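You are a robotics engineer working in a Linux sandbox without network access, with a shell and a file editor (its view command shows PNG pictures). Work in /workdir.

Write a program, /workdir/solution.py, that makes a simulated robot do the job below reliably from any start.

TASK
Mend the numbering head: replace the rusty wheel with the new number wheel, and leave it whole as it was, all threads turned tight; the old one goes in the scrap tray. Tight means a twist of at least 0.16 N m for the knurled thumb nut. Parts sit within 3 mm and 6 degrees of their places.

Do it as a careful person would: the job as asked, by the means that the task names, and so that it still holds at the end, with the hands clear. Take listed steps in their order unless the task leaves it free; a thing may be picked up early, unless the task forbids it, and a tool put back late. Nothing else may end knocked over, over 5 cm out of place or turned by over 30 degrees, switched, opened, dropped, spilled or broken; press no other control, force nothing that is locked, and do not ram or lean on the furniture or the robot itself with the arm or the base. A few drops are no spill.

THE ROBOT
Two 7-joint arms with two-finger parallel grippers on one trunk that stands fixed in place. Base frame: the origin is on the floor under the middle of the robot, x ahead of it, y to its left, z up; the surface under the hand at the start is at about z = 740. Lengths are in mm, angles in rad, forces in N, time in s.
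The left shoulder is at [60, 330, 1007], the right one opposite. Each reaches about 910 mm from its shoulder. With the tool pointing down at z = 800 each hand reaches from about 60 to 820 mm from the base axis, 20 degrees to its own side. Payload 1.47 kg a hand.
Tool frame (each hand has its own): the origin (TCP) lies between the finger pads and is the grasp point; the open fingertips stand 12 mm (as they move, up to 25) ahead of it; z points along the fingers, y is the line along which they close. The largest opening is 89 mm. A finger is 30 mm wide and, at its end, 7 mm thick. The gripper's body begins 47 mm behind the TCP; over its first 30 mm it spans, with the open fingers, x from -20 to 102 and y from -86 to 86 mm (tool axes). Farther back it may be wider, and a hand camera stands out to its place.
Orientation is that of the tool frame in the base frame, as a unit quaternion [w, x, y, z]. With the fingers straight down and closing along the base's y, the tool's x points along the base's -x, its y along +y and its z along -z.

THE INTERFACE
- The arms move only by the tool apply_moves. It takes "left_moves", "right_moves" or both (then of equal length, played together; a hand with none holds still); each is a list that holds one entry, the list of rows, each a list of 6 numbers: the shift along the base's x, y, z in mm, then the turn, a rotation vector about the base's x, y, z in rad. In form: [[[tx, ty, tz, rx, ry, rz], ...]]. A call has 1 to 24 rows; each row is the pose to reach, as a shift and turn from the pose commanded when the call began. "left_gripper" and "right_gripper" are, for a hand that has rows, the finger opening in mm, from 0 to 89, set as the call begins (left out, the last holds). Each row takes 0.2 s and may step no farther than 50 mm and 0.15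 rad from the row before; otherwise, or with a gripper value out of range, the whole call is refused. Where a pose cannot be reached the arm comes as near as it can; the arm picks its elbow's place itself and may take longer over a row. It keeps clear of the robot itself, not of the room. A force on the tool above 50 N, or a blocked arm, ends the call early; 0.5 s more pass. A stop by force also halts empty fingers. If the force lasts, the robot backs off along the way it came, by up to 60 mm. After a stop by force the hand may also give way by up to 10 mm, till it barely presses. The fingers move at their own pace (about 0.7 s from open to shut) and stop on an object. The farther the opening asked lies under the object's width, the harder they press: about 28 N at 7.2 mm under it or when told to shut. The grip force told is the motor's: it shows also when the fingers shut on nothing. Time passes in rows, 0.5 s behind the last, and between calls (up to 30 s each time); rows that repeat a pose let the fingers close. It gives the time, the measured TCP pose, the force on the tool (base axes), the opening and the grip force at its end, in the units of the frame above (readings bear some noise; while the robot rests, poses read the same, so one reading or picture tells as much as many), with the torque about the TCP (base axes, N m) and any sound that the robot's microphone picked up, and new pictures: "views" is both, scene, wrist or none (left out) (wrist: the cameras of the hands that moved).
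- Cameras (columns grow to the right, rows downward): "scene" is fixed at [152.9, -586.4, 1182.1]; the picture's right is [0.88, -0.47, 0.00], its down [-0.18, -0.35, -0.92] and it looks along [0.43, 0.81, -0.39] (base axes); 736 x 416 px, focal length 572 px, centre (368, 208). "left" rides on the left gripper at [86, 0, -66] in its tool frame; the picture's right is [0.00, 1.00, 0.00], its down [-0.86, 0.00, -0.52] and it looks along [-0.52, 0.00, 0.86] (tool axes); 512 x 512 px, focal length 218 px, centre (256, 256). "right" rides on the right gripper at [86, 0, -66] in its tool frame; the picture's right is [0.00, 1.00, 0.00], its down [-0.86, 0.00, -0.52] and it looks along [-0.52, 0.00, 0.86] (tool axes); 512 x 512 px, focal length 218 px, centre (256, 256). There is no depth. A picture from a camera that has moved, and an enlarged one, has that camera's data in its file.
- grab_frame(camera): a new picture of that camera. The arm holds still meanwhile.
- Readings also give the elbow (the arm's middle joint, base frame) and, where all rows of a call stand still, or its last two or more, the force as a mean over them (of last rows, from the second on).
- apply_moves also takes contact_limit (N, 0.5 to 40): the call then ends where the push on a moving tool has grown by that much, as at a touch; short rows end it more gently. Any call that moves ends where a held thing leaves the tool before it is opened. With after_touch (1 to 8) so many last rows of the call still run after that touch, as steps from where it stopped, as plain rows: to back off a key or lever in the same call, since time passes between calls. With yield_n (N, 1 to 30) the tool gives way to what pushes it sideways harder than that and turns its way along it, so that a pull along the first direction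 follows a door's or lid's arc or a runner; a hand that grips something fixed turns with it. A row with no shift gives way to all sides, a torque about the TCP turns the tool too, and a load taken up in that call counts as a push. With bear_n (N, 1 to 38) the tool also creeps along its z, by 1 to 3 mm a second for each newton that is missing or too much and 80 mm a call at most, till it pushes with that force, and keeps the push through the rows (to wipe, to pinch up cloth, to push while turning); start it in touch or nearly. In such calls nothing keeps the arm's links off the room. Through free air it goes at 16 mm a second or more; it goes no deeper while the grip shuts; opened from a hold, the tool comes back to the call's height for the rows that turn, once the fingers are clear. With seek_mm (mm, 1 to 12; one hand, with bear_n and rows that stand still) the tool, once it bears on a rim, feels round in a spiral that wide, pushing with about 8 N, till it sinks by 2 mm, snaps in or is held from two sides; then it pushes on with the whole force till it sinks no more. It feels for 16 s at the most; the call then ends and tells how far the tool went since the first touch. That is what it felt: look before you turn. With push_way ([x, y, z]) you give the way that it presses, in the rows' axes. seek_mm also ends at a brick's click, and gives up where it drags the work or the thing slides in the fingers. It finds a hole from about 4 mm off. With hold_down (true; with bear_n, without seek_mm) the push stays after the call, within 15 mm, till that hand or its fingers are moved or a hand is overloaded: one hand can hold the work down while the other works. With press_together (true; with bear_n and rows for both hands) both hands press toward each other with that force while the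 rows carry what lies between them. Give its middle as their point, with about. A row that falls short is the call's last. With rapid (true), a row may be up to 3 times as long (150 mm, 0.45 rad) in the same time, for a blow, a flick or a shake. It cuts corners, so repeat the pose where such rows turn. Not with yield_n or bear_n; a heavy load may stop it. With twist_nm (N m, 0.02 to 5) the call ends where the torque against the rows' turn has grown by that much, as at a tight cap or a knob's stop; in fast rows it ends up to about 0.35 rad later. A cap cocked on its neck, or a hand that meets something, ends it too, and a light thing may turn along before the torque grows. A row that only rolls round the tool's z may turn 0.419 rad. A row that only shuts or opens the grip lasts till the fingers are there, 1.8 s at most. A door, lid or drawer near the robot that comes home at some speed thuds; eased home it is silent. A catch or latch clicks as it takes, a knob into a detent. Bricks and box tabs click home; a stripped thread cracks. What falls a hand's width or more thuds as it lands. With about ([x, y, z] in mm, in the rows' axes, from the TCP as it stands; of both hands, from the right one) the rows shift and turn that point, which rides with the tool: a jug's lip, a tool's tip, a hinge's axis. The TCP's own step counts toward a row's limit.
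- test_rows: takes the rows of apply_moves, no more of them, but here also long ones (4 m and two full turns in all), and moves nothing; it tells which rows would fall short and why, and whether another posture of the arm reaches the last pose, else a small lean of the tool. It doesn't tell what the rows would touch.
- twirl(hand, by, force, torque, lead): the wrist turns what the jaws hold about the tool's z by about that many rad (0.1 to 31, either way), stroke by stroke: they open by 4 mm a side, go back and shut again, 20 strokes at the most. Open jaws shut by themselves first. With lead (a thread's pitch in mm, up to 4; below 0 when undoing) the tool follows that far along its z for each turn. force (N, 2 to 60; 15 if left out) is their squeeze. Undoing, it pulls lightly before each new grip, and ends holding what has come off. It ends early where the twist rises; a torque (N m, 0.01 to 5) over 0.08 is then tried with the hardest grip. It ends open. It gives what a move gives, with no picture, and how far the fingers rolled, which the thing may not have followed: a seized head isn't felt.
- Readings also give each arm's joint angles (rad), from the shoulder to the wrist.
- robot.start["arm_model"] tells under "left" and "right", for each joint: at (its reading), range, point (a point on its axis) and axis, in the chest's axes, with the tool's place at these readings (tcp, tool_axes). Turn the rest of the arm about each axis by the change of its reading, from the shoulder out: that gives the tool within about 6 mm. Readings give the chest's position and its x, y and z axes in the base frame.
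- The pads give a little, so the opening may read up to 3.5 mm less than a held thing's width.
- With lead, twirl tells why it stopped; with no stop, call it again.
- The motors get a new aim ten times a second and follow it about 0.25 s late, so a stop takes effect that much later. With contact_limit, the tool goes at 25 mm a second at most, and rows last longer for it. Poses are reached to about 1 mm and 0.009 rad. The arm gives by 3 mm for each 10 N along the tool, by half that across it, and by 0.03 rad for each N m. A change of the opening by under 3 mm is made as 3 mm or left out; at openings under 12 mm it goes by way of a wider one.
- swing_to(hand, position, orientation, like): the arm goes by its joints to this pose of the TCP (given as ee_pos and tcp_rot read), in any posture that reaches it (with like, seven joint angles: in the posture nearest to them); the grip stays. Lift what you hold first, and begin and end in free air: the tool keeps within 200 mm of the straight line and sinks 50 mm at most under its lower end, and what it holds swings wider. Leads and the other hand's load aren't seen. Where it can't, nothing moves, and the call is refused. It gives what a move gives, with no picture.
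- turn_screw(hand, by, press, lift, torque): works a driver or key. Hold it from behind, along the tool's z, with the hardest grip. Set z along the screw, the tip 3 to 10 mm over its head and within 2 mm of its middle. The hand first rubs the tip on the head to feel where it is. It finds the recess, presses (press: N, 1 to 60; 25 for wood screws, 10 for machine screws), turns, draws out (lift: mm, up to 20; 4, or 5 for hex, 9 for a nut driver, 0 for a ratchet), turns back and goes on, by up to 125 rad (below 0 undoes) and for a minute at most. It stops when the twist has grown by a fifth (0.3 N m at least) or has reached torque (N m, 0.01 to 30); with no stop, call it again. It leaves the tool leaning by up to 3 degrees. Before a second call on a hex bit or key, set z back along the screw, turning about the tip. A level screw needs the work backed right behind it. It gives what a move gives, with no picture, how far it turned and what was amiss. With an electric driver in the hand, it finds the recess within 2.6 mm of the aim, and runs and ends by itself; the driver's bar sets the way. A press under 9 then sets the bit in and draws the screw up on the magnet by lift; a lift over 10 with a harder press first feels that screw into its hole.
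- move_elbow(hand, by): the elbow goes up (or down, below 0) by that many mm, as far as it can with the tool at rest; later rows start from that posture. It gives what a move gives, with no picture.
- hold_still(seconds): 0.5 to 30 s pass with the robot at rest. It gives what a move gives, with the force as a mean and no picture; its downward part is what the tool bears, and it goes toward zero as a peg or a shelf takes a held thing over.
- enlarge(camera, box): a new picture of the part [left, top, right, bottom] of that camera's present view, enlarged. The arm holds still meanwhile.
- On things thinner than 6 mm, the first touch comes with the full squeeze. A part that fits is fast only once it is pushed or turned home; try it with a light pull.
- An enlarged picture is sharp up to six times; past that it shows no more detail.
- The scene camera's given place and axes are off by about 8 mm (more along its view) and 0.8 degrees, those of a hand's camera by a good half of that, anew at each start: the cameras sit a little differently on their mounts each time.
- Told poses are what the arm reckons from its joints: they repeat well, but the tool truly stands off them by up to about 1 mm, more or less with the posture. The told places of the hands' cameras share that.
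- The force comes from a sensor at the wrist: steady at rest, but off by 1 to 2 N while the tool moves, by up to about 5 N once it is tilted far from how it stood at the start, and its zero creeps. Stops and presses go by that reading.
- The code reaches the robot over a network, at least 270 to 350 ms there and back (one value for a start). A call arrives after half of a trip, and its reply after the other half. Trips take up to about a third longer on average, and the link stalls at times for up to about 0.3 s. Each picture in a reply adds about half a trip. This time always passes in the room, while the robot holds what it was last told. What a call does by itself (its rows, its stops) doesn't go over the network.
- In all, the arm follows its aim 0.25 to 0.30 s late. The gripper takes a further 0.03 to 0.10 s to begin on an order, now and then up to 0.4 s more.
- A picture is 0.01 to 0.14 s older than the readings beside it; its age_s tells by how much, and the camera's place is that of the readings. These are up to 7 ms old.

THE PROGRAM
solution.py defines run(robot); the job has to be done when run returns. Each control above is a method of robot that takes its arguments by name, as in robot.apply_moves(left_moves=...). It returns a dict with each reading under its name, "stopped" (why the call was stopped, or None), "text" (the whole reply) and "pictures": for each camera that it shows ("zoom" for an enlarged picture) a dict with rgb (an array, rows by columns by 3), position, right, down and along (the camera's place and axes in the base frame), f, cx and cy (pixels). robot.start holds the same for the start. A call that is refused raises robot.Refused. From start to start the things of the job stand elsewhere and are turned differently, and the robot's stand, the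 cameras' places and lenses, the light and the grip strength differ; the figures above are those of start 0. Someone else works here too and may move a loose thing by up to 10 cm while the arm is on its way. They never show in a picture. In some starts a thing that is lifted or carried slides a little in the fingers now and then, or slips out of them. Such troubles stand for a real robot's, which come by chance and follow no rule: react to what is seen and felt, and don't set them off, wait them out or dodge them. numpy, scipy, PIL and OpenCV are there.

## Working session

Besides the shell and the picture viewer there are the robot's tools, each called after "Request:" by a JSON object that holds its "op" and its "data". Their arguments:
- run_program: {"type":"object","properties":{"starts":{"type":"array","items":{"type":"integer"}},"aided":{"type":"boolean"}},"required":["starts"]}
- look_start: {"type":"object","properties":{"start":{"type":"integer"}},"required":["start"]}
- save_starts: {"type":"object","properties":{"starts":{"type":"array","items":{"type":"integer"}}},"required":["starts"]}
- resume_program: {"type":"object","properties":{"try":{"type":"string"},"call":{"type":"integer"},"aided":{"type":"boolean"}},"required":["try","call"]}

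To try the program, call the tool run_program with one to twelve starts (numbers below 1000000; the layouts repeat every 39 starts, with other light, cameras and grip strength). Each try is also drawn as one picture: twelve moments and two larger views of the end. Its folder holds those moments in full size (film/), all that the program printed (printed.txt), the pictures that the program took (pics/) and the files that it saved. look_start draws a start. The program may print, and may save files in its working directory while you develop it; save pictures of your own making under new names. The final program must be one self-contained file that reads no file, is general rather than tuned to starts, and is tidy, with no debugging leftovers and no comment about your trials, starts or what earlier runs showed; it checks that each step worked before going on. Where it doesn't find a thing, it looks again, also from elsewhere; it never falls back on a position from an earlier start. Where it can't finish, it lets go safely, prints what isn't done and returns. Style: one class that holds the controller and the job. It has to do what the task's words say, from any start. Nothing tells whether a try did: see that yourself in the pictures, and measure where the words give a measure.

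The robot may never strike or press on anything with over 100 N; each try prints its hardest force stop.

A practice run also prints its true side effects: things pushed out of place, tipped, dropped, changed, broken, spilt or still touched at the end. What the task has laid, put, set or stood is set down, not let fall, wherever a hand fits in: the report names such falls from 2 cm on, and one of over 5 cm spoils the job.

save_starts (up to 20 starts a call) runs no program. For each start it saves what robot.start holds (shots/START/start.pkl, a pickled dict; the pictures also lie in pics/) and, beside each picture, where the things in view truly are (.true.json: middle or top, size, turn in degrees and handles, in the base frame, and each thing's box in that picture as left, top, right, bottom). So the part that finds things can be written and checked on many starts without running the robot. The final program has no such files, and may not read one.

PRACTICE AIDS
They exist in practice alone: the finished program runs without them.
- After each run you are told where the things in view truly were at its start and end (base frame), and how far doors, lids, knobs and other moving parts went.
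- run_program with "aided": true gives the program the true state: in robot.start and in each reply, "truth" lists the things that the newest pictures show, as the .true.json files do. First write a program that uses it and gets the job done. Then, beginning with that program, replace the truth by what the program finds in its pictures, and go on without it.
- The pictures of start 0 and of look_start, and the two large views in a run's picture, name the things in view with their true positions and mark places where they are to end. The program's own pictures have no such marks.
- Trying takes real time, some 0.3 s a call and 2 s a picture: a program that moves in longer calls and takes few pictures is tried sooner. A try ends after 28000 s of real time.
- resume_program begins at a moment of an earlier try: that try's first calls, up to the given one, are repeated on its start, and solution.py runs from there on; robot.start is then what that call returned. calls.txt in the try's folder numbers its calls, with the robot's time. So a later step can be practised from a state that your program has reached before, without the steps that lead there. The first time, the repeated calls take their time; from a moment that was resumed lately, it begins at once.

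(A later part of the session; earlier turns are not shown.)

```bash
cd /workdir && cat src/see.py
```

```text
"""Mends the numbering head: swaps its rusty wheel for the new one and tightens the nut.

Poses are 4 x 4 matrices in the base frame, with their z axis up.  The origin of the head and of
each part lies on the shaft's axis at the thing's foot; x points from the head's front, where the
wheels show 0, to its guide post.  The origin of a hand is its TCP; the fingers close along y and
the camera rides on the -x side.  Lengths are in mm and angles in rad.
"""
import math
from itertools import product
from types import SimpleNamespace as Record

import cv2
import numpy as np
from numpy.linalg import inv, norm
from scipy.spatial.transform import Rotation

# The head: heights above the table, and the sizes of its parts.
BASE_TOP = 25.0
STACK_FOOT = 32.0
PLATE_FOOT = 92.0
NUT_FOOT = 100.5
SHAFT_TIP = 112.0
NUT_TOP = 117.5
PLATE_LENGTH = 66.0
WHEELS = 5
WHEEL_HEIGHT = 12.0
DIGIT_ANGLE = math.tau / 10
THREAD_LEAD = 1.25 / math.tau
TRAY_FLOOR = 4.0
UP = np.array([0.0, 0.0, 1.0])

# The digits 0 to 9 as they lie on a wheel's rim: 16 rows of 20 bits each.
GLYPHS = (
@GLYPHS@)


# ---------------------------------------------------------------- poses

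def pose(place=(0, 0, 0), yaw=0.0, tilt=(0, 0, 0)):
    """The pose that is turned by yaw, then tilted by a rotation vector, then put at place."""
    matrix = np.eye(4)
    matrix[:3, :3] = (Rotation.from_rotvec(tilt) * Rotation.from_rotvec([0, 0, yaw])).as_matrix()
    matrix[:3, 3] = place
    return matrix


def yaw_of(at):
    return math.atan2(at[1, 0] - at[0, 1], at[0, 0] + at[1, 1])


def tilt_of(at):
    return Rotation.from_matrix((at @ pose(yaw=-yaw_of(at)))[:3, :3]).as_rotvec()


def wrap(angle, period=math.tau):
    return (angle + period / 2) % period - period / 2


def carry(at, points):
    return np.asarray(points, float) @ at[:3, :3].T + at[:3, 3]


def raised(at, by):
    return pose((0, 0, by)) @ at


def at_height(at, z):
    return raised(at, z - at[2, 3])


def level(at, z):
    return pose((at[0, 3], at[1, 3], z), yaw_of(at))


def row_between(a, b):
    """The shift and the turn, in base axes, that lead from one pose to another."""
    return np.r_[b[:3, 3] - a[:3, 3], Rotation.from_matrix(b[:3, :3] @ a[:3, :3].T).as_rotvec()]


def after_row(at, row):
    return pose(at[:3, 3] + row[:3], tilt=row[3:]) @ pose(-at[:3, 3]) @ at


def apart(a, b):
    """The distance between two poses as seen from above."""
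    return norm(a[:2, 3] - b[:2, 3])


# ---------------------------------------------------------------- shapes
# An edge model lists, for an eye in the thing's own frame, points on the edges that it sees.
# A row holds the point, the edge's direction, and 1 where the edge is told by its blue alone.

def ring_edge(radius, z, count, x=0.0):
    angle = (np.arange(count) + 0.5) * math.tau / count
    cos, sin, zero = np.cos(angle), np.sin(angle), np.zeros(count)
    return np.c_[x + radius * cos, radius * sin, zero + z, -sin, cos, zero, zero]


def line_edge(a, b, count, blue=0):
    share = np.linspace(0.1, 0.9, count)[:, None]
    return np.c_[a + (b - a) * share, np.tile([*(b - a) / norm(b - a), blue], (count, 1))]


def block_edges(eye, box, foot, fillet, blue=0):
    """The edges of a rounded block; without a foot, only of the sides that face away."""
    front, back, half, top = np.add(box, [fillet, -fillet, -fillet, -fillet])
    corners = np.array([[front, -half, 0], [back, -half, 0], [back, half, 0], [front, half, 0]])
    edges = []
    for a, b in zip(corners, np.roll(corners, -1, axis=0)):
        outward = np.cross(b - a, UP) / norm(b - a)
        facing = (eye - a) @ outward > 0
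        if facing and foot is None:
            continue
        lift = UP * (foot + fillet if facing else top)
        bulge = np.cross(b - a, eye - a - lift)
        shifts = [lift + bulge * np.sign(bulge @ outward) * fillet / norm(bulge)]
        if facing:
            shifts.append(UP * top + (0.93 * UP + 0.37 * outward) * fillet)
        edges += [line_edge(a + shift, b + shift, 22, blue) for shift in shifts]
    return np.vstack(edges)


def rim_edge(z):
    corners = [carry(pose(yaw=k * DIGIT_ANGLE), [21.25, 0, z]) for k in range(11)]
    return np.vstack([line_edge(a, b, 8) for a, b in zip(corners, corners[1:])])


def in_sight(eye, edges, drums):
    """Those edges that no drum (x of its upright axis, radius, foot, top) hides."""
    edges = np.vstack(edges)
    rays = (eye - edges[:, :3]) / norm(eye - edges[:, :3], axis=1, keepdims=True)
    x, y, z = (edges[:, :3] + np.geomspace(0.5, 100, 50)[:, None, None] * rays).T
    hidden = [(np.hypot(x - axis, y) < radius) & (foot < z) & (z < top)
              for axis, radius, foot, top in drums]
    return edges[~np.any(hidden, axis=(0, 2))]


def wheel_edges(eye):
    return np.vstack([rim_edge(9), ring_edge(4.28, WHEEL_HEIGHT, 32)])


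def all_wheel_edges(eye):
    return in_sight(eye, [wheel_edges(eye), rim_edge(0), ring_edge(4.28, 0, 32)],
                    [(0, 20.1, 0, 9), (0, 12, 9, WHEEL_HEIGHT)])


def plate_edges(eye):
    return np.vstack([block_edges(eye, PLATE.box, 0, 0.55), ring_edge(4.65, 8, 24),
                      ring_edge(3.67, 8, 20, x=36.6)])


def nut_edges(eye):
    return np.vstack([ring_edge(14.25, 17, 83), ring_edge(4.29, 17, 40)])


def all_nut_edges(eye):
    side = np.cross(UP, eye) * 14.25 / norm(eye[:2])
    flanks = [line_edge(way * side + 6 * UP, way * side + 17 * UP, 8) for way in (1, -1)]
    rings = [ring_edge(14.25, 6, 83), ring_edge(9, 0, 30), ring_edge(4.29, 0, 40)]
    return in_sight(eye, [nut_edges(eye), *rings, *flanks], [(0, 14, 6, 17), (0, 8.8, 0, 6)])


def stand_edges(eye):
    """The base and the black foot on it, less what the stack and the post may hide."""
    return in_sight(eye, [block_edges(eye, STAND.box, None, 5.6, blue=1),
                          block_edges(eye, (-26, 47.7, 26, STACK_FOOT), 24.0, 1.2)],
                    [(0, 23, BASE_TOP, NUT_FOOT), (31, 10, BASE_TOP, NUT_FOOT)])


def head_edges(eye):
    return np.vstack([stand_edges(eye), nut_edges(eye) + [0, 0, NUT_FOOT, 0, 0, 0, 0]])


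def outside(box, points, is_round=False):
    """How far points lie outside a box's outline, seen from above; below 0 within it."""
    front, back, half, _ = box
    x, y = abs(points[..., 0] - (front + back) / 2), abs(points[..., 1])
    return np.hypot(x, y) - half if is_round else np.maximum(x - (back - front) / 2, y - half)


def outline(shape, at, z=0.0):
    """Points round a thing, at a height over its foot."""
    return carry(at, shape.edges(1000 * UP + 1)[:, :3] * [1, 1, 0] + z * UP)


def leaning(corner, lean):
    """The pose of a hand that leans away from its camera, its fingers' low corner at a place."""
    return pose(corner, tilt=(0, lean, 0)) @ pose((-FINGER_WIDTH / 2 * np.sign(lean), 0, FINGERTIP))


def shortfall(opening):
    """By how much the fingertips draw back as they open."""
    return 12.9 * (opening / 89) ** 3


def hand_points(width, play):
    """Points on the underside of a hand that opens wider than a width: fingers, body, wrist."""
    fingers = [(x, side * ((width + play) / 2 + share * (7 + 0.48 * rise)),
                rise - FINGERTIP + shortfall(width))
               for x, side, share, rise in product(range(-15, 16, 5), (-1, 1), (0, 0.5, 1),
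                                                   (0, 10, 22, 50))]
    body = [*product(range(-24, 25, 16), range(-80, 81, 20), [47]),
            *product(range(-102, -40, 20), range(-24, 25, 16), [50]),
            *product(range(-40, 61, 20), range(-45, 46, 30), [95])]
    return np.array(fingers + body, float)


def gap_to(at, shape, points):
    """How near some points come to a thing, of a tray only to its walls; below 0 within it."""
    points = carry(inv(at), points)
    beside = outside(shape.box, points, shape.round)
    if shape is TRAY:
        beside = abs(beside + 2) - 3
    return np.maximum(beside, points[:, 2] - shape.box[3] + 2).min()


def ramp(value, low, high):
    return np.clip((value - low) / (high - low), 0, 1)


def table_top(red, blue):
    return np.hypot(red, blue) < 0.05


def steel(red, blue):
    return ramp(np.hypot(red - 0.1, blue - 0.055), 0.09, 0.04)


def rust(red, blue):
    return ramp(red, 0.25, 0.4) * ramp(blue, -0.07, -0.15)


def brass(red, blue):
    return ramp(-blue - red, 0.15, 0.35)


def blue_paint(red, blue):
    return ramp(blue - red, 0.12, 0.22)


def red_paint(red, blue):
    return ramp(red, 0.2, 0.32) * ramp(blue, -0.18, -0.1)


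def make_kind(box, turns, edges, colour, is_round=False, width=None, grip_height=25.5):
    """A kind of thing: its box (front, back, half width, top), the turns that are tried for it,
    its edge model, and how well a tint (red and blue, against the table's) suits it."""
    return Record(box=box, turns=turns, edges=edges, colour=colour, round=is_round, width=width,
                  grip_height=grip_height, quarters=0, fallen=[])


def make_fallen(kind, all_edges, quarters):
    """The shape of a round part that lies on its rim (one quarter turn) or on its top (two)."""
    radius, top = kind.box[2:]
    box = (-top / 2, top / 2, radius, 2 * radius - 1) if quarters == 1 else kind.box
    lie = pose(box[3] / 2 * UP, tilt=(0, quarters * math.pi / 2, 0)) @ pose(-top / 2 * UP)

    def edges(eye):
        own = all_edges(carry(inv(lie), eye))
        laid = np.c_[carry(lie, own[:, :3]), own[:, 3:6] @ lie[:3, :3].T, own[:, 6]]
        return laid[laid[:, 2] > 4]

    shape = make_kind(box, kind.turns, edges, kind.colour, quarters == 2, kind.width)
    shape.quarters = quarters
    if quarters == 1:
        shape.turns, shape.width = np.arange(48) * math.tau / 48, 2 * radius
    return shape


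WHEEL = make_kind((-21, 21, 21, WHEEL_HEIGHT), np.arange(3) * DIGIT_ANGLE / 3, wheel_edges, steel,
                  True, 40.4)
RUSTY = make_kind(WHEEL.box, WHEEL.turns, wheel_edges, rust, True, WHEEL.width)
PLATE = make_kind((-18, 48, 18, 8), (0, math.pi), plate_edges, steel, False, 36.0)
NUT = make_kind((-14.5, 14.5, 14.5, 17), (0,), nut_edges, brass, True, 28.4, 29.0)
STAND = make_kind((-47.5, 62.5, 70, BASE_TOP), np.arange(4) * math.pi / 2, stand_edges, blue_paint)
HEAD = make_kind(STAND.box, STAND.turns, head_edges, blue_paint)
COLUMN = make_kind((-26, 48, 26, SHAFT_TIP), (0,), None, steel)
CORE = make_kind((-16, 16, 16, SHAFT_TIP), (0,), None, steel, True)
TRAY = make_kind((-50, 50, 60, 22), (0,), None, red_paint)
WHEEL.fallen, RUSTY.fallen, NUT.fallen = (
    [make_fallen(kind, edges, quarters) for quarters in (2, 1)]
    for kind, edges in ((WHEEL, all_wheel_edges), (RUSTY, all_wheel_edges), (NUT, all_nut_edges)))


# ---------------------------------------------------------------- seeing

def make_view(picture, camera, tint):
    """A picture with the pose of its camera (x right, y down, z ahead) and the table's tint."""
    rgb = picture["rgb"].astype(np.float32)
    return Record(rgb=rgb, smooth=cv2.GaussianBlur(rgb, (0, 0), 1.0), camera=camera, tint=tint,
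                  f=picture["f"], centre=np.array([picture["cx"], picture["cy"]]) - 0.5)


def told_camera(picture):
    axes = np.c_[picture["right"], picture["down"], picture["along"]]
    return pose(picture["position"], tilt=Rotation.from_matrix(axes).as_rotvec())


def project(view, points):
    local = carry(inv(view.camera), points)
    return view.centre + view.f * local[..., :2] / np.maximum(local[..., 2:], 1)


def scale_at(view, point):
    """Pixels for each mm at a point."""
    return view.f / norm(point - view.camera[:3, 3])


def sample(image, pixels):
    pixels = np.clip(pixels, -9, 9999).astype(np.float32)
    return cv2.remap(image, pixels[..., 0], pixels[..., 1], cv2.INTER_LINEAR)


def plane(centre, halves, cell):
    """A level grid of points; its rows run along x and its columns along y."""
    x, y = np.meshgrid(*[np.arange(-half, half, cell) for half in halves], indexing="ij")
    return np.dstack([x, y, 0 * x]) + centre


def tints(view, points, blur):
    """Red and blue against green, and the brightness, at some points; blur is in mm."""
    middle = points.reshape(-1, 3).mean(axis=0)
    soft = cv2.GaussianBlur(view.rgb, (0, 0), max(0.7, blur * scale_at(view, middle)))
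    red, green, blue = np.moveaxis(sample(soft, project(view, points)) + 6, -1, 0)
    return np.log(red / green) - view.tint[0], np.log(blue / green) - view.tint[1], green - 6


def blobs(view, kind, centre, half):
    """Rough poses, best first, where a patch has a kind's colour and outline."""
    front, back, width, top = kind.box
    cell = max(width / 24, half / 220)
    middle = np.array([(front + back) / 2, 0, 0.6 * top])
    points = plane(centre + middle * UP, (half, half), cell)
    red, blue, light = tints(view, points, cell / 2)
    evidence = (kind.colour(red, blue) * (light > 3)).astype(np.float32)
    gap, band = top / 4, width / 2
    size = math.ceil(math.hypot((back - front) / 2 + gap + band, width + gap + band) / cell)
    patch = plane(0, (size + 0.5, size + 0.5), 1) * cell + cell / 2
    yaws = [0.0] if kind.round else np.arange(36) * math.pi / 36
    scores = []
    for yaw in yaws:
        out = outside(kind.box, carry(pose(middle, -yaw), patch), kind.round)
        inside = ramp(out, cell, -cell)
        around = ramp(out, gap - cell, gap + cell) * (out < gap + band)
        scores.append(cv2.filter2D(evidence, -1, inside / inside.sum() - around / around.sum()))
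    best, turn = np.max(scores, axis=0), np.argmax(scores, axis=0)
    found = []
    while len(found) < 30 and best.max() > 0.3:
        peak = np.unravel_index(best.argmax(), best.shape)
        found.append(pose(points[peak], yaws[turn[peak]]) @ pose(-middle))
        best[norm(points - points[peak], axis=2) < 1.8 * width] = 0
    return found


def trace(view, edges, at, shifts=0):
    """Where a thing's edges lie in the picture, and which way they run there."""
    pixels = project(view, carry(at, edges[:, :3]) + shifts)
    along = project(view, carry(at, edges[:, :3] + 0.1 * edges[:, 3:6]) + shifts) - pixels
    return pixels, along / (norm(along, axis=-1, keepdims=True) + 1e-9)


def scan(view, kind, guesses, within):
    """The best few guesses, each shifted to where its edges run along those in the picture."""
    soft = cv2.GaussianBlur(view.rgb, (0, 0), max(1.0, 0.45 * scale_at(view, guesses[0][:3, 3])))
    down, right = np.gradient(soft, axis=(0, 1))
    grain = np.dstack([(down ** 2 - right ** 2).sum(axis=2), -2 * (down * right).sum(axis=2)])
    strength = norm(grain, axis=2, keepdims=True)
    grain /= strength + 8 * np.median(strength) + 1e-3
    shifts = plane(0, (within, within), 1.5).reshape(-1, 1, 3)
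    found = []
    for at in guesses:
        pixels, along = trace(view, kind.edges(carry(inv(at), view.camera[:3, 3])), at, shifts)
        cos, sin = np.moveaxis(along, -1, 0)
        course = np.dstack([cos ** 2 - sin ** 2, 2 * cos * sin])
        parallel = norm(course.mean(axis=1), axis=1) > 0.7
        score = (sample(grain, pixels) * course).mean(axis=(1, 2)) * ~parallel
        found.append((score.max(), pose(shifts[score.argmax(), 0]) @ at))
    return [at for _, at in sorted(found, key=lambda entry: -entry[0])[:8]]


def match_edges(view, edges, at, reach):
    """For each model point: the picture's nearest clear edge, its normal, and if there is one."""
    pixels, along = trace(view, edges, at)
    normal = along[:, ::-1] * [1, -1]
    steps = np.arange(-reach - 2, reach + 3)
    across = pixels[:, None] + steps[:, None] * normal[:, None]
    profile = sum(sample(view.smooth, across + k * along[:, None]) for k in (-1.5, 0, 1.5)) / 3
    slope = (profile[:, 2:] - profile[:, :-2]) / 2
    slope = np.where(edges[:, 6:], abs(slope @ [-0.7, -1.0, 1.7]), norm(slope, axis=2))
    inner, steps = slope[:, 1:-1], steps[2:-2]
    peaks = (inner >= slope[:, 2:]) & (inner > slope[:, :-2])
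    merit = peaks * np.sqrt(inner) * np.exp(-0.85 * (steps / reach) ** 2)
    row, k = np.arange(len(edges)), merit.argmax(axis=1)
    before, peak, after = slope[row, k], slope[row, k + 1], slope[row, k + 2]
    fine = np.clip((before - after) / np.minimum(2 * (before - 2 * peak + after), -1e-6), -0.5, 0.5)
    shown = (across.min(axis=(1, 2)) > 2) & (across.max(axis=(1, 2)) < len(view.rgb) - 3)
    clear = (merit[row, k] > 0) & (peak > max(2.5, 2.2 * np.percentile(slope, 20)))
    return pixels + (steps[k] + fine)[:, None] * normal, normal, shown & clear, shown


def fit(view, kind, guess, slack):
    """Draws a guess onto the picture's edges.

    slack tells how far the guess may be off: sideways, in height, in tilt and in yaw.
    """
    prior = np.diag(np.array(slack, float)[[0, 0, 1, 2, 2, 3]] ** -2)
    change, at = np.zeros(6), guess
    edges = kind.edges(carry(inv(at), view.camera[:3, 3]))
    for reach in (16, 12, 9, 7, 5, 4, 3, 3):
        target, normal, good, _ = match_edges(view, edges, at, reach)
        points = edges[:, :3]
        nudges = [0, *np.eye(3), *(np.cross(axis, points) for axis in np.eye(3))]
        moved = project(view, carry(at, [points + 1e-4 * nudge for nudge in nudges]))
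        miss, *others = ((moved - target) * normal).sum(axis=2)[:, good] * 3 / reach
        slopes = (np.array(others) - miss) / 1e-4
        step = np.zeros(6)
        for _ in range(6):
            weighted = slopes / (1 + (miss + step @ slopes) ** 2) ** 2
            step = -np.linalg.solve(weighted @ slopes.T + prior, weighted @ miss + prior @ change)
        change += step
        at = guess @ pose(change[:3], tilt=change[3:])
        if reach == 7:
            edges = kind.edges(carry(inv(at), view.camera[:3, 3]))
    return at


def agreement(view, kind, at):
    """The share of a thing's edges that the picture shows; none where they are all parallel."""
    eye = carry(inv(at), view.camera[:3, 3])
    edges = kind.edges(eye)
    target, normal, good, shown = match_edges(view, edges, at, 6)
    miss = norm(project(view, carry(at, edges[:, :3])) - target, axis=1)
    agree = good & (miss < max(1.0, 0.3 * scale_at(view, at[:3, 3])))
    edge_on = eye[2] < 0.25 * norm(eye)
    if edge_on or np.linalg.eigvalsh(normal[agree].T @ normal[agree])[0] < 0.14 * agree.sum():
        return 0.0
    return agree.sum() / max(shown.sum(), 0.75 * len(edges))


def best_fit(view, kind, guesses, slack, enough=0.6):
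    """The best fit from some guesses and from beside them, or None where the thing isn't there."""
    best, quality = None, enough
    shifts = np.diag([slack[0], slack[0], slack[1]]) * 0.8
    for shift in (np.zeros(3), *shifts, *-shifts):
        for guess in guesses:
            at = fit(view, kind, guess @ pose(shift), slack)
            share = agreement(view, kind, at)
            if share > quality:
                best, quality = at, share
        if quality > 0.93:
            break
    return best


def recognise(view, kind, near, within, slack, enough=0.6):
    """The exact pose of a thing that stands at most that far from a pose, or None."""
    if kind.quarters == 1:
        guesses = [near @ pose(yaw=turn) for turn in kind.turns]
        return best_fit(view, kind, scan(view, kind, guesses, within), ON_TABLE, enough)
    rough = [at for at in blobs(view, kind, near[:3, 3], within + kind.box[1] + 25)
             if apart(at, near) < within]
    if kind is TRAY:
        return rough[0] if rough else None
    places, tilts = [near, *rough], [(0, 0, 0)]
    middle = pose(((kind.box[0] + kind.box[1]) / 2, 0, kind.box[3] / 2))
    if slack is ASKEW:
        places = [(rough + [near])[0] @ middle @ pose(yaw=turn) @ inv(middle)
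                  for turn in ((0,) if kind.round else (0, -0.15, 0.15))]
        tilts = np.vstack([ring_edge(0.25 * k, 0, 6 + 4 * k)[:, :3] for k in range(1, 7)])
    guesses = [at @ middle @ pose(yaw=turn, tilt=tilt) @ inv(middle)
               for at, turn, tilt in product(places, kind.turns, tilts)]
    if slack is ASKEW:
        guesses = scan(view, kind, guesses, 12)
    return best_fit(view, kind, guesses, slack, enough)


def identify(view, kind, near, within, slack, enough=0.6):
    """The shape that a thing shows, upright or fallen over, and its pose; None if it isn't seen."""
    shown, best = kind, recognise(view, kind, near, within, slack, enough)
    for shape in kind.fallen[:1] if slack is ASKEW else kind.fallen:
        least = 0.58 if shape.quarters == 1 else 0.68
        to_beat = least if best is None else agreement(view, shown, best)
        found = recognise(view, shape, near, within, slack, to_beat) if to_beat < 0.88 else None
        if found is not None:
            shown, best = shape, found
    return shown, best


def may_be_drawing(view, kind, at):
    """Whether a match is a poor one with no table round it, as on a leaflet."""
    red, blue, _ = tints(view, carry(at, ring_edge(kind.box[2] + 25, 0, 48)[None, :, :3]), 2)
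    return table_top(red, blue).mean() < 0.1 and agreement(view, kind, at) < 0.85


def digit_face(view, wheel, k):
    """The darkness over the place of a wheel's digit k, at the size of a glyph."""
    angle, z = np.meshgrid(np.linspace(-0.255, 0.255, 60) + k * DIGIT_ANGLE,
                           np.linspace(8.1, 0.9, 48))
    points = carry(wheel, np.dstack([-21.4 * np.cos(angle), -21.4 * np.sin(angle), z]))
    face = sample(view.rgb, project(view, points)).mean(axis=2)
    face = np.clip(face, *np.percentile(face, [10, 60]))
    return -cv2.resize(face, (20, 16), interpolation=cv2.INTER_AREA)


def pattern(image):
    values = np.ravel(image) - np.mean(image)
    return values / (norm(values) + 1e-6)


def read_wheel(view, wheel):
    """Turns a wheel's pose by whole digits till it tallies with those seen; None if unsure."""
    glyphs = np.array([pattern(np.unpackbits(np.frombuffer(bytes.fromhex(glyph), np.uint8)))
                       for glyph in GLYPHS])
    eye = carry(inv(wheel), view.camera[:3, 3])
    facing = math.atan2(-eye[1], -eye[0]) / DIGIT_ANGLE
    places = math.floor(facing) + np.arange(-1, 3)
    votes = np.average([np.roll(glyphs @ pattern(digit_face(view, wheel, k)), -k) for k in places],
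                       axis=0, weights=np.cos((places - facing) * DIGIT_ANGLE) ** 2)
    second, best = np.sort(votes)[-2:]
    if best < 0.55 or best - second < 0.06:
        return None
    return wheel @ pose(yaw=-votes.argmax() * DIGIT_ANGLE)
```

```bash
cd /workdir && sed -n 1,420p src/job.py
```

```text
# The robot.
ARM_LENGTH = 649.0      # from the shoulder to the wrist's middle, stretched out
STRAIGHT_ELBOW = 0.38   # what the fourth joint reads then
WRIST_OFFSET = 76.0     # from the wrist's middle to the hand's axis
HAND_LENGTH = 247.0     # along that axis to the TCP
FINGERTIP = 24.9        # how far the shut fingertips stand below the TCP
FINGER_WIDTH = 30.0
FINGERS_IN_VIEW = 0.56  # the share of a hand camera's picture that lies above them
SAFE_LEAN = 0.56        # of a hand, to any side
MOST_LEAN = 1.08        # away from the camera, with the fingers on the table
GIVE = 0.3              # how far the arm yields for each N on the tool
TOOL_DOWN = Rotation.from_rotvec([0, math.pi, 0])
TRAVEL_HEIGHT = 165.0   # of the TCP above the table: a held part clears the head
HIGH_UP = 340.0         # the height for looking round, resting and unwinding an arm
PLAY = 11.0             # by how much the fingers open wider than a part
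WIDE_PLAY = 15.0        # the same where they have to pass the rest of the stack
LEANS = np.array([0.2, 0.4, 0.55, 0.9, 1.3])    # of the fingers against a part that they take
ROLL_STEP = 0.4
STROKE = 14 * ROLL_STEP

# The twist that the nut is given, in N m, and the least reading that counts as tight.
TWIST_AIM = 0.26
TWIST_TIGHT = 0.2

# How far a guess may be off: sideways, in height, in tilt and in yaw.
ROUGH = (10, 10, 0.02, 0.2)
ON_TABLE = (4, 1.5, 0.03, 0.2)
IN_HAND = (3, 3, 0.08, 0.1)
ON_SHAFT = (1, 2, 0.02, 0.2)
UNMOVED = (3, 0.7, 0.003, 0.03)
ASKEW = (3, 5, 0.2, 0.2)
#SPLIT


# ---------------------------------------------------------------- the controller and the job

class Mender:
    """Takes the head apart down to the rusty wheel and builds it up again with the new one.

    A step that has to be done again raises InterruptedError; RuntimeError ends the job.
    """

    def __init__(self, robot):
        self.robot = robot
        self.reading = robot.start
        self.table = 740.0
        self.hands = [self.make_hand("left", 1), self.make_hand("right", -1)]
        self.worker = None
        self.head = self.make_thing("numbering head", HEAD)
        self.tray = self.make_thing("scrap tray", TRAY)
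        self.new = self.make_thing("new wheel", WHEEL)
        self.things = [self.head, self.tray, self.new]
        self.cell = 4.0
        self.ground = plane([600, 0, self.table], (480, 900), self.cell)
        self.bare = None
        self.blocked = []
        self.thread = 0.0
        self.to_do = ["take the head apart", "put the rusty wheel in the scrap tray",
                      "fit the new wheel", "put the head together and tighten the nut"]

    def make_hand(self, name, side):
        """aim: the commanded pose; mount: the camera on the hand, as told; fix: its error."""
        start = self.robot.start
        shoulder = np.add(start["chest position"], start["arm_model"][name]["point"][0])
        hand = Record(name=name, side=side, shoulder=shoulder, fix=np.eye(4), tint=(0, 0),
                      lens=start["pictures"][name], part=None, grip=None)
        hand.aim = self.where(hand)
        hand.mount = inv(hand.aim) @ told_camera(hand.lens)
        return hand

    @staticmethod
    def make_thing(name, kind, seat=None):
        """shape: how it lies; seat: its foot's height in the head; oriented: its front is known."""
        return Record(name=name, kind=kind, shape=kind, seat=seat, pose=None, dropped=False,
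                      drags=0, spots=[], on_shaft=seat is not None, oriented=seat is not None)

    # ------------------------------------------------------------ readings

    def where(self, hand):
        w, x, y, z = self.reading[hand.name + "_tcp_rot"]
        turn = Rotation.from_quat([x, y, z, w]) * TOOL_DOWN
        return pose(self.reading[hand.name + "_ee_pos"], tilt=turn.as_rotvec())

    def camera(self, hand):
        return self.where(hand) @ hand.mount @ hand.fix

    def force(self, hand):
        return np.array(self.reading[hand.name + "_contact_force"])

    def twist(self, hand):
        return self.reading[hand.name + "_moment"][2]

    def opening(self, hand):
        return self.reading[hand.name + "_opening"]

    def other(self, hand):
        return self.hands[hand is self.hands[0]]

    def height(self, thing):
        return thing.pose[2, 3] - self.table

    @staticmethod
    def middle(part):
        return part.pose @ pose((sum(part.shape.box[:2]) / 2, 0, 0))

    @staticmethod
    def span(part, grasp):
        """How wide a part is between the fingers; the plate may be taken by its ends."""
        by_ends = part.kind is PLATE and abs(grasp[:3, 1] @ part.pose[:3, 0]) > 0.7
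        return PLATE_LENGTH if by_ends else part.shape.width

    @staticmethod
    def depth_in(thing, at):
        """How far a place lies within a thing's outline, seen from above."""
        return -outside(thing.kind.box, (inv(thing.pose) @ at)[:3, 3])

    # ------------------------------------------------------------ what an arm can do

    @staticmethod
    def spare(hand, at):
        """How much farther the arm could stretch at a pose."""
        x, y, z = carry(inv(at), hand.shoulder)
        return ARM_LENGTH - math.hypot(math.hypot(x, y) - WRIST_OFFSET, z - HAND_LENGTH)

    @staticmethod
    def bearing(hand, at):
        return math.atan2(at[1, 3] - hand.shoulder[1], at[0, 3] - hand.shoulder[0])

    def wrist(self, hand, at):
        """About what the last joint reads at a pose; it ends where the camera faces the arm."""
        return wrap(hand.side * (yaw_of(at) - self.bearing(hand, at)) + math.pi)

    def with_wrist(self, hand, at, angle):
        return pose(at[:3, 3], self.bearing(hand, at) + hand.side * (angle + math.pi))

    def within_reach(self, hand, at, margin=5):
        for _ in range(400):
            if self.spare(hand, at) >= margin:
                break
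            at = pose(carry(pose(yaw=self.bearing(hand, at)), [-2, 0, 0])) @ at
        return at

    def wrist_turn(self, hand, goal):
        """The turn about z that leads to a pose without passing the last joint's end."""
        joint = self.reading[hand.name + "_joint angles"][6]
        now = joint + wrap(self.wrist(hand, hand.aim) - joint)
        then = now + wrap(self.wrist(hand, goal) - now)
        if abs(then) > math.pi + 0.1:
            then = wrap(then)
        return hand.side * (then - now) + self.bearing(hand, goal) - self.bearing(hand, hand.aim)

    def strain(self, hand, at):
        """A cost for a pose: nothing where it is easy, infinite where it is out of reach."""
        spare = self.spare(hand, at)
        if spare < 8 or hand.side * at[1, 3] < -230:
            return math.inf
        at_end = ramp(abs(self.wrist(hand, at)), 2.85, 3.05)
        return 4 * ramp(spare, 50, 8) + at_end * (2 + 12 * ramp(spare, 70, 30))

    # ------------------------------------------------------------ moving

    def play(self, hand, rows, opening=None, **options):
        """Runs rows, and keeps track of the aim and the held part; False if they ended early."""
        last = np.array(rows[-1], float)
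        options[hand.name + "_moves"] = [np.array(rows, float).tolist()]
        if opening is not None:
            options[hand.name + "_gripper"] = float(opening)
        self.reading = self.robot.apply_moves(**options)
        stopped = self.reading["stopped"] or ""
        short = "out of reach" in self.reading["text"]
        if "on the row's line" in stopped:
            gone = row_between(hand.aim, self.where(hand))[:3] @ last[:3] / norm(last[:3]) ** 2
            hand.aim = after_row(hand.aim, gone * last)
        elif stopped or short:
            hand.aim = self.where(hand)
        else:
            hand.aim = after_row(hand.aim, last)
            off = row_between(hand.aim, self.where(hand))
            if norm(last[:3]) > 10 and norm(self.force(hand)) < 3.5:
                share = 1 if norm(off[:3]) > 3 else np.array([0.1, 0.1, 0.3, 0.1, 0.1, 0.1])
                hand.aim = after_row(hand.aim, share * off)
        if hand.part:
            part = hand.part
            part.pose = self.where(hand) @ hand.grip
            if "left the tool" in stopped or self.opening(hand) < part.kind.width - 6:
                hand.part, part.dropped = None, True
                part.on_shaft = apart(part.pose, self.head.pose) < 40
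                self.wait(hand, part.kind.width + WIDE_PLAY)
                raise InterruptedError(f"the {part.name} slipped from the fingers")
        return not stopped and not short

    def go(self, hand, goal, turn=None, step=48.0, **options):
        """Moves in a straight line; False if that ended early."""
        start = hand.aim
        if turn is None:
            turn = wrap(yaw_of(goal) - yaw_of(start))
        shift, lean = goal[:3, 3] - start[:3, 3], tilt_of(goal) - tilt_of(start)
        count = math.ceil(max(norm(shift) / step, (abs(turn) + norm(lean)) / 0.14, 1))
        way = [pose(start[:3, 3] + share * shift, yaw_of(start) + share * turn,
                    tilt_of(start) + share * lean) for share in np.arange(1, count + 1) / count]
        return all(self.play(hand, [row_between(hand.aim, at) for at in way[k:k + 20]], **options)
                   for k in range(0, count, 20))

    def wait(self, hand, opening=None, rows=1):
        self.play(hand, np.zeros((rows, 6)), opening)

    def rise(self, hand):
        """Goes up to the travel height: first straight, then toward the arm if it has to."""
        top = at_height(hand.aim, self.table + TRAVEL_HEIGHT)
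        for _ in range(3):
            climb = top[2, 3] - hand.aim[2, 3]
            if climb < 5:
                return
            if self.spare(hand, top) < 5:
                self.go(hand, raised(hand.aim, min(35, climb)), step=25)
            self.go(hand, self.within_reach(hand, top), step=25)

    def cross(self, hand, goal, opening=None):
        """Goes to a pose, or as near over it as the travel height and the reach allow."""
        self.rise(hand)
        goal = self.within_reach(hand, at_height(goal, max(goal[2, 3], self.table + TRAVEL_HEIGHT)))
        for attempt in range(3):
            if self.go(hand, goal, self.wrist_turn(hand, goal), opening=opening):
                return
            if attempt == 1 and self.is_twisted(hand):
                above = level(hand.aim, self.table + HIGH_UP)
                self.swing(hand, self.within_reach(hand, self.with_wrist(hand, above, 0), 40))
        if apart(self.where(hand), goal) > 30:
            raise InterruptedError(f"the {hand.name} arm can't get through")

    def swing(self, hand, goal):
        """Goes to a pose high over the table, into the plain posture; False if it can't."""
        x, y, z, w = (Rotation.from_matrix(goal[:3, :3]) * TOOL_DOWN).as_quat().tolist()
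        joints = [-hand.side * self.bearing(hand, goal), 0, 0, 1.7, 0, 1.4, self.wrist(hand, goal)]
        try:
            self.reading = self.robot.swing_to(hand=hand.name, position=goal[:3, 3].tolist(),
                                               orientation=[w, x, y, z], like=joints)
        except self.robot.Refused:
            return False
        hand.aim = self.where(hand)
        return True

    def is_twisted(self, hand):
        """Whether the upper arm is rolled far round, or the elbow is bent the wrong way."""
        roll, elbow = self.reading[hand.name + "_joint angles"][2:4]
        return abs(roll) > 1.1 or elbow < STRAIGHT_ELBOW

    def rest(self, hand):
        """Takes a hand out of the way, and lets a twisted arm unwind there."""
        aside = self.with_wrist(hand, pose((440, hand.side * 460, self.table + HIGH_UP)),
                                math.copysign(2.5, self.wrist(hand, hand.aim)))
        if norm(row_between(hand.aim, aside)[:3]) > 30:
            self.cross(hand, aside)
        if self.is_twisted(hand) and not hand.part:
            self.swing(hand, aside)

    def travel(self, hand, goal, opening=None):
        self.rest(self.other(hand))
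        if self.is_twisted(hand) and not hand.part and apart(hand.aim, goal) > 60:
            self.rest(hand)
        self.cross(hand, goal, opening)

    def lower(self, hand, goal, limit=8.0):
        """Goes to a pose and stops at a touch; gives how far above the pose the hand stayed."""
        for _ in range(2):
            arrived = self.go(hand, goal, contact_limit=limit)
            left = self.where(hand)[2, 3] - goal[2, 3]
            if arrived or left < 6:
                break
        return left

    def let_go(self, hand, play):
        width, hand.part = self.span(hand.part, hand.aim), None
        self.wait(hand, width + play)
        if self.opening(hand) < width + 3:
            self.wait(hand, width + play + 4, rows=4)

    # ------------------------------------------------------------ looking

    def look(self, hand, point=None, radius=None):
        """A view from a hand's camera: all of it, or enlarged round a point."""
        if point is None:
            picture = self.robot.grab_frame(camera=hand.name)["pictures"][hand.name]
        else:
            size = len(hand.lens["rgb"])
            local = carry(inv(self.camera(hand)), point)
            scale = hand.lens["f"] / max(local[2], 1)
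            half = int(np.clip(scale * radius, size / 12, size / 2))
            u, v = np.clip(size / 2 + scale * local[:2], half, size - half).astype(int).tolist()
            box = [u - half, v - half, u + half, v + half]
            picture = self.robot.enlarge(camera=hand.name, box=box)["pictures"]["zoom"]
        return make_view(picture, told_camera(picture) @ hand.fix, hand.tint)

    def look_at(self, hand, kind, at, margin):
        front, back, half, top = kind.box
        return self.look(hand, carry(at, [(front + back) / 2, 0, top / 2]),
                         max(half, (back - front) / 2) + margin)

    def is_hidden(self, hand, part):
        """Whether the head stands between a hand's camera and a part."""
        line = np.linspace(part.pose[:3, 3], self.camera(hand)[:3, 3], 30)
        return gap_to(self.head.pose, COLUMN, line[8:]) < 0

    def ground_under(self, at):
        """The level that a part rests on at a place: the base, the tray's floor or the table."""
        for thing, top in ((self.head, BASE_TOP), (self.tray, TRAY_FLOOR)):
            if thing.pose is not None and self.depth_in(thing, at) > 0:
                return self.table + top
        return self.table

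    def settled(self, at):
        """A part's pose as seen, made level on the ground unless it lies on something else."""
        flat = level(at, self.ground_under(at))
        return flat if abs(at[2, 3] - flat[2, 3]) < 4 and norm(tilt_of(at)) < 0.1 else at

    @staticmethod
    def note(thing, found):
        """Takes over where a thing was seen; a wheel that has moved may show any digit."""
        if thing.shape is not thing.kind:
            thing.oriented = thing.kind is not WHEEL
        elif thing.kind.round and thing.pose is not None:
            turned = yaw_of(found) - yaw_of(thing.pose)
            found = found @ pose(yaw=wrap(turned, DIGIT_ANGLE) - turned)
            if apart(found, thing.pose) > 6 or abs(wrap(turned, DIGIT_ANGLE)) > 0.15:
                thing.oriented = thing.kind is not WHEEL
        thing.pose = found

    @staticmethod
    def read(part, view):
        turned = read_wheel(view, part.pose) if part.shape is WHEEL else None
        if turned is not None:
            part.pose, part.oriented = turned, True

    def spot(self, hand, thing):
        """Rough poses, the likeliest first, at which a hand's camera may be showing a thing."""
        wide, kind = self.look(hand), thing.kind
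        area = level(hand.aim, self.table)[:3, 3], 1.5 * (wide.camera[2, 3] - self.table)
        twins = [other.pose for other in self.things
                 if other is not thing and other.kind is kind and not other.on_shaft]
        rough = []
        for shape in (kind, *kind.fallen[1:]) if thing.dropped else (kind,):
            seen = [at for at in blobs(wide, shape, *area) if not thing.dropped
                    or project(wide, at[:3, 3])[1] < FINGERS_IN_VIEW * len(wide.rgb)]
            rough += [at for at in seen[:5]
                      if all(apart(at, known) > 25 for known in twins + rough)]
        return rough if thing.pose is None else sorted(rough, key=lambda at: apart(at, thing.pose))

    def sight(self, hand, thing):
        """Looks for a thing from where the hand is; True if it was found."""
        kind, eye = thing.kind, self.camera(hand)[:3, 3]
        for guess in self.spot(hand, thing):
            ray = (eye - guess[:3, 3]) / (eye[2] - self.table)
            if kind.width:
                z = self.ground_under(pose(ray * BASE_TOP) @ guess)
                guess = pose(ray * (z - self.table)) @ guess
            view = self.look_at(hand, kind, guess, 35 if kind.width else 75)
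            shape, found = identify(view, kind, guess, 35, ROUGH)
            if found is None and thing.dropped and apart(guess, thing.pose) < 200:
                shape, found = identify(view, kind, pose(10 * ray) @ guess, 35, ASKEW, 0.62)
            if found is None or abs(found[2, 3] - guess[2, 3]) > 28:
                continue
            if thing.dropped and gap_to(self.head.pose, CORE, outline(shape, found)) < 0:
                continue
            on_table = kind.width and self.ground_under(found) == self.table
            if not (on_table and may_be_drawing(view, shape, found)):
                thing.shape = shape
                self.note(thing, self.settled(found) if kind.width else level(found, self.table))
                return True
        return False

    def search(self, thing, hand):
        """Looks for a thing from here, then from above and beside it, then all over the table."""
        if self.sight(hand, thing):
            return
        lookouts = [(each, self.with_wrist(each, pose((x, each.side * y, self.table + 300)), angle))
                    for each in (hand, self.other(hand))
                    for x, y, angle in ((560, 120, -2.6), (620, 380, -2.7), (420, 0, -2.4),
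                                        (430, 520, -2.7), (520, 200, -1.2))]
        if thing.pose is not None:
            above = self.within_reach(hand, level(thing.pose, self.table + 260))
            nearby = [(hand, self.with_wrist(hand, above, angle) @ pose((0, hand.side * y, 0)))
                      for angle, y in ((-2.7, 0), (-2.35, 150), (-0.8, 150))]
            lookouts = nearby + lookouts
        for each, at in lookouts:
            self.travel(each, at, None if each.part else 89)
            if self.sight(each, thing):
                return
        raise RuntimeError(f"the {thing.name} is nowhere to be seen")

    def see_head(self, hand):
        """Takes the head's exact pose anew, from above it."""
        view = self.look(hand, carry(self.head.pose, 50 * UP), 90)
        found = best_fit(view, STAND, [self.head.pose], UNMOVED)
        if found is None:
            self.search(self.head, hand)
            raise InterruptedError("the head has been moved")
        self.head.pose = level(found @ pose(NUT_FOOT * UP), self.table)

    def see_on_shaft(self, part):
        """Looks at the head from its front, and finds whether and how a part sits on the shaft."""
        hand = self.worker
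        fronts = [self.head.pose @ pose(TRAVEL_HEIGHT * UP, turn * DIGIT_ANGLE)
                  for turn in (-0.5, 0, 0.5)]
        self.travel(hand, min(fronts, key=lambda at: abs(self.wrist_turn(hand, at))), 56)
        self.see_head(hand)
        seat = raised(self.head.pose, part.seat)
        view = self.look_at(hand, part.kind, raised(seat, 8), 25)
        guesses = [raised(seat, lift) @ pose(yaw=turn) for turn in part.kind.turns
                   if turn < DIGIT_ANGLE for lift in np.arange(0, SHAFT_TIP + 2 - part.seat, 4)]
        found = best_fit(view, part.kind, guesses, ON_SHAFT, 0.45)
        part.on_shaft = (found is not None and found[2, 3] > seat[2, 3] - 4
                         and apart(found, seat) < 6)
        if part.on_shaft:
            self.note(part, found)
            self.read(part, view)
        return part.on_shaft

    def see_held(self, hand):
        """Measures how the held part lies in the fingers; False if it isn't seen there."""
```

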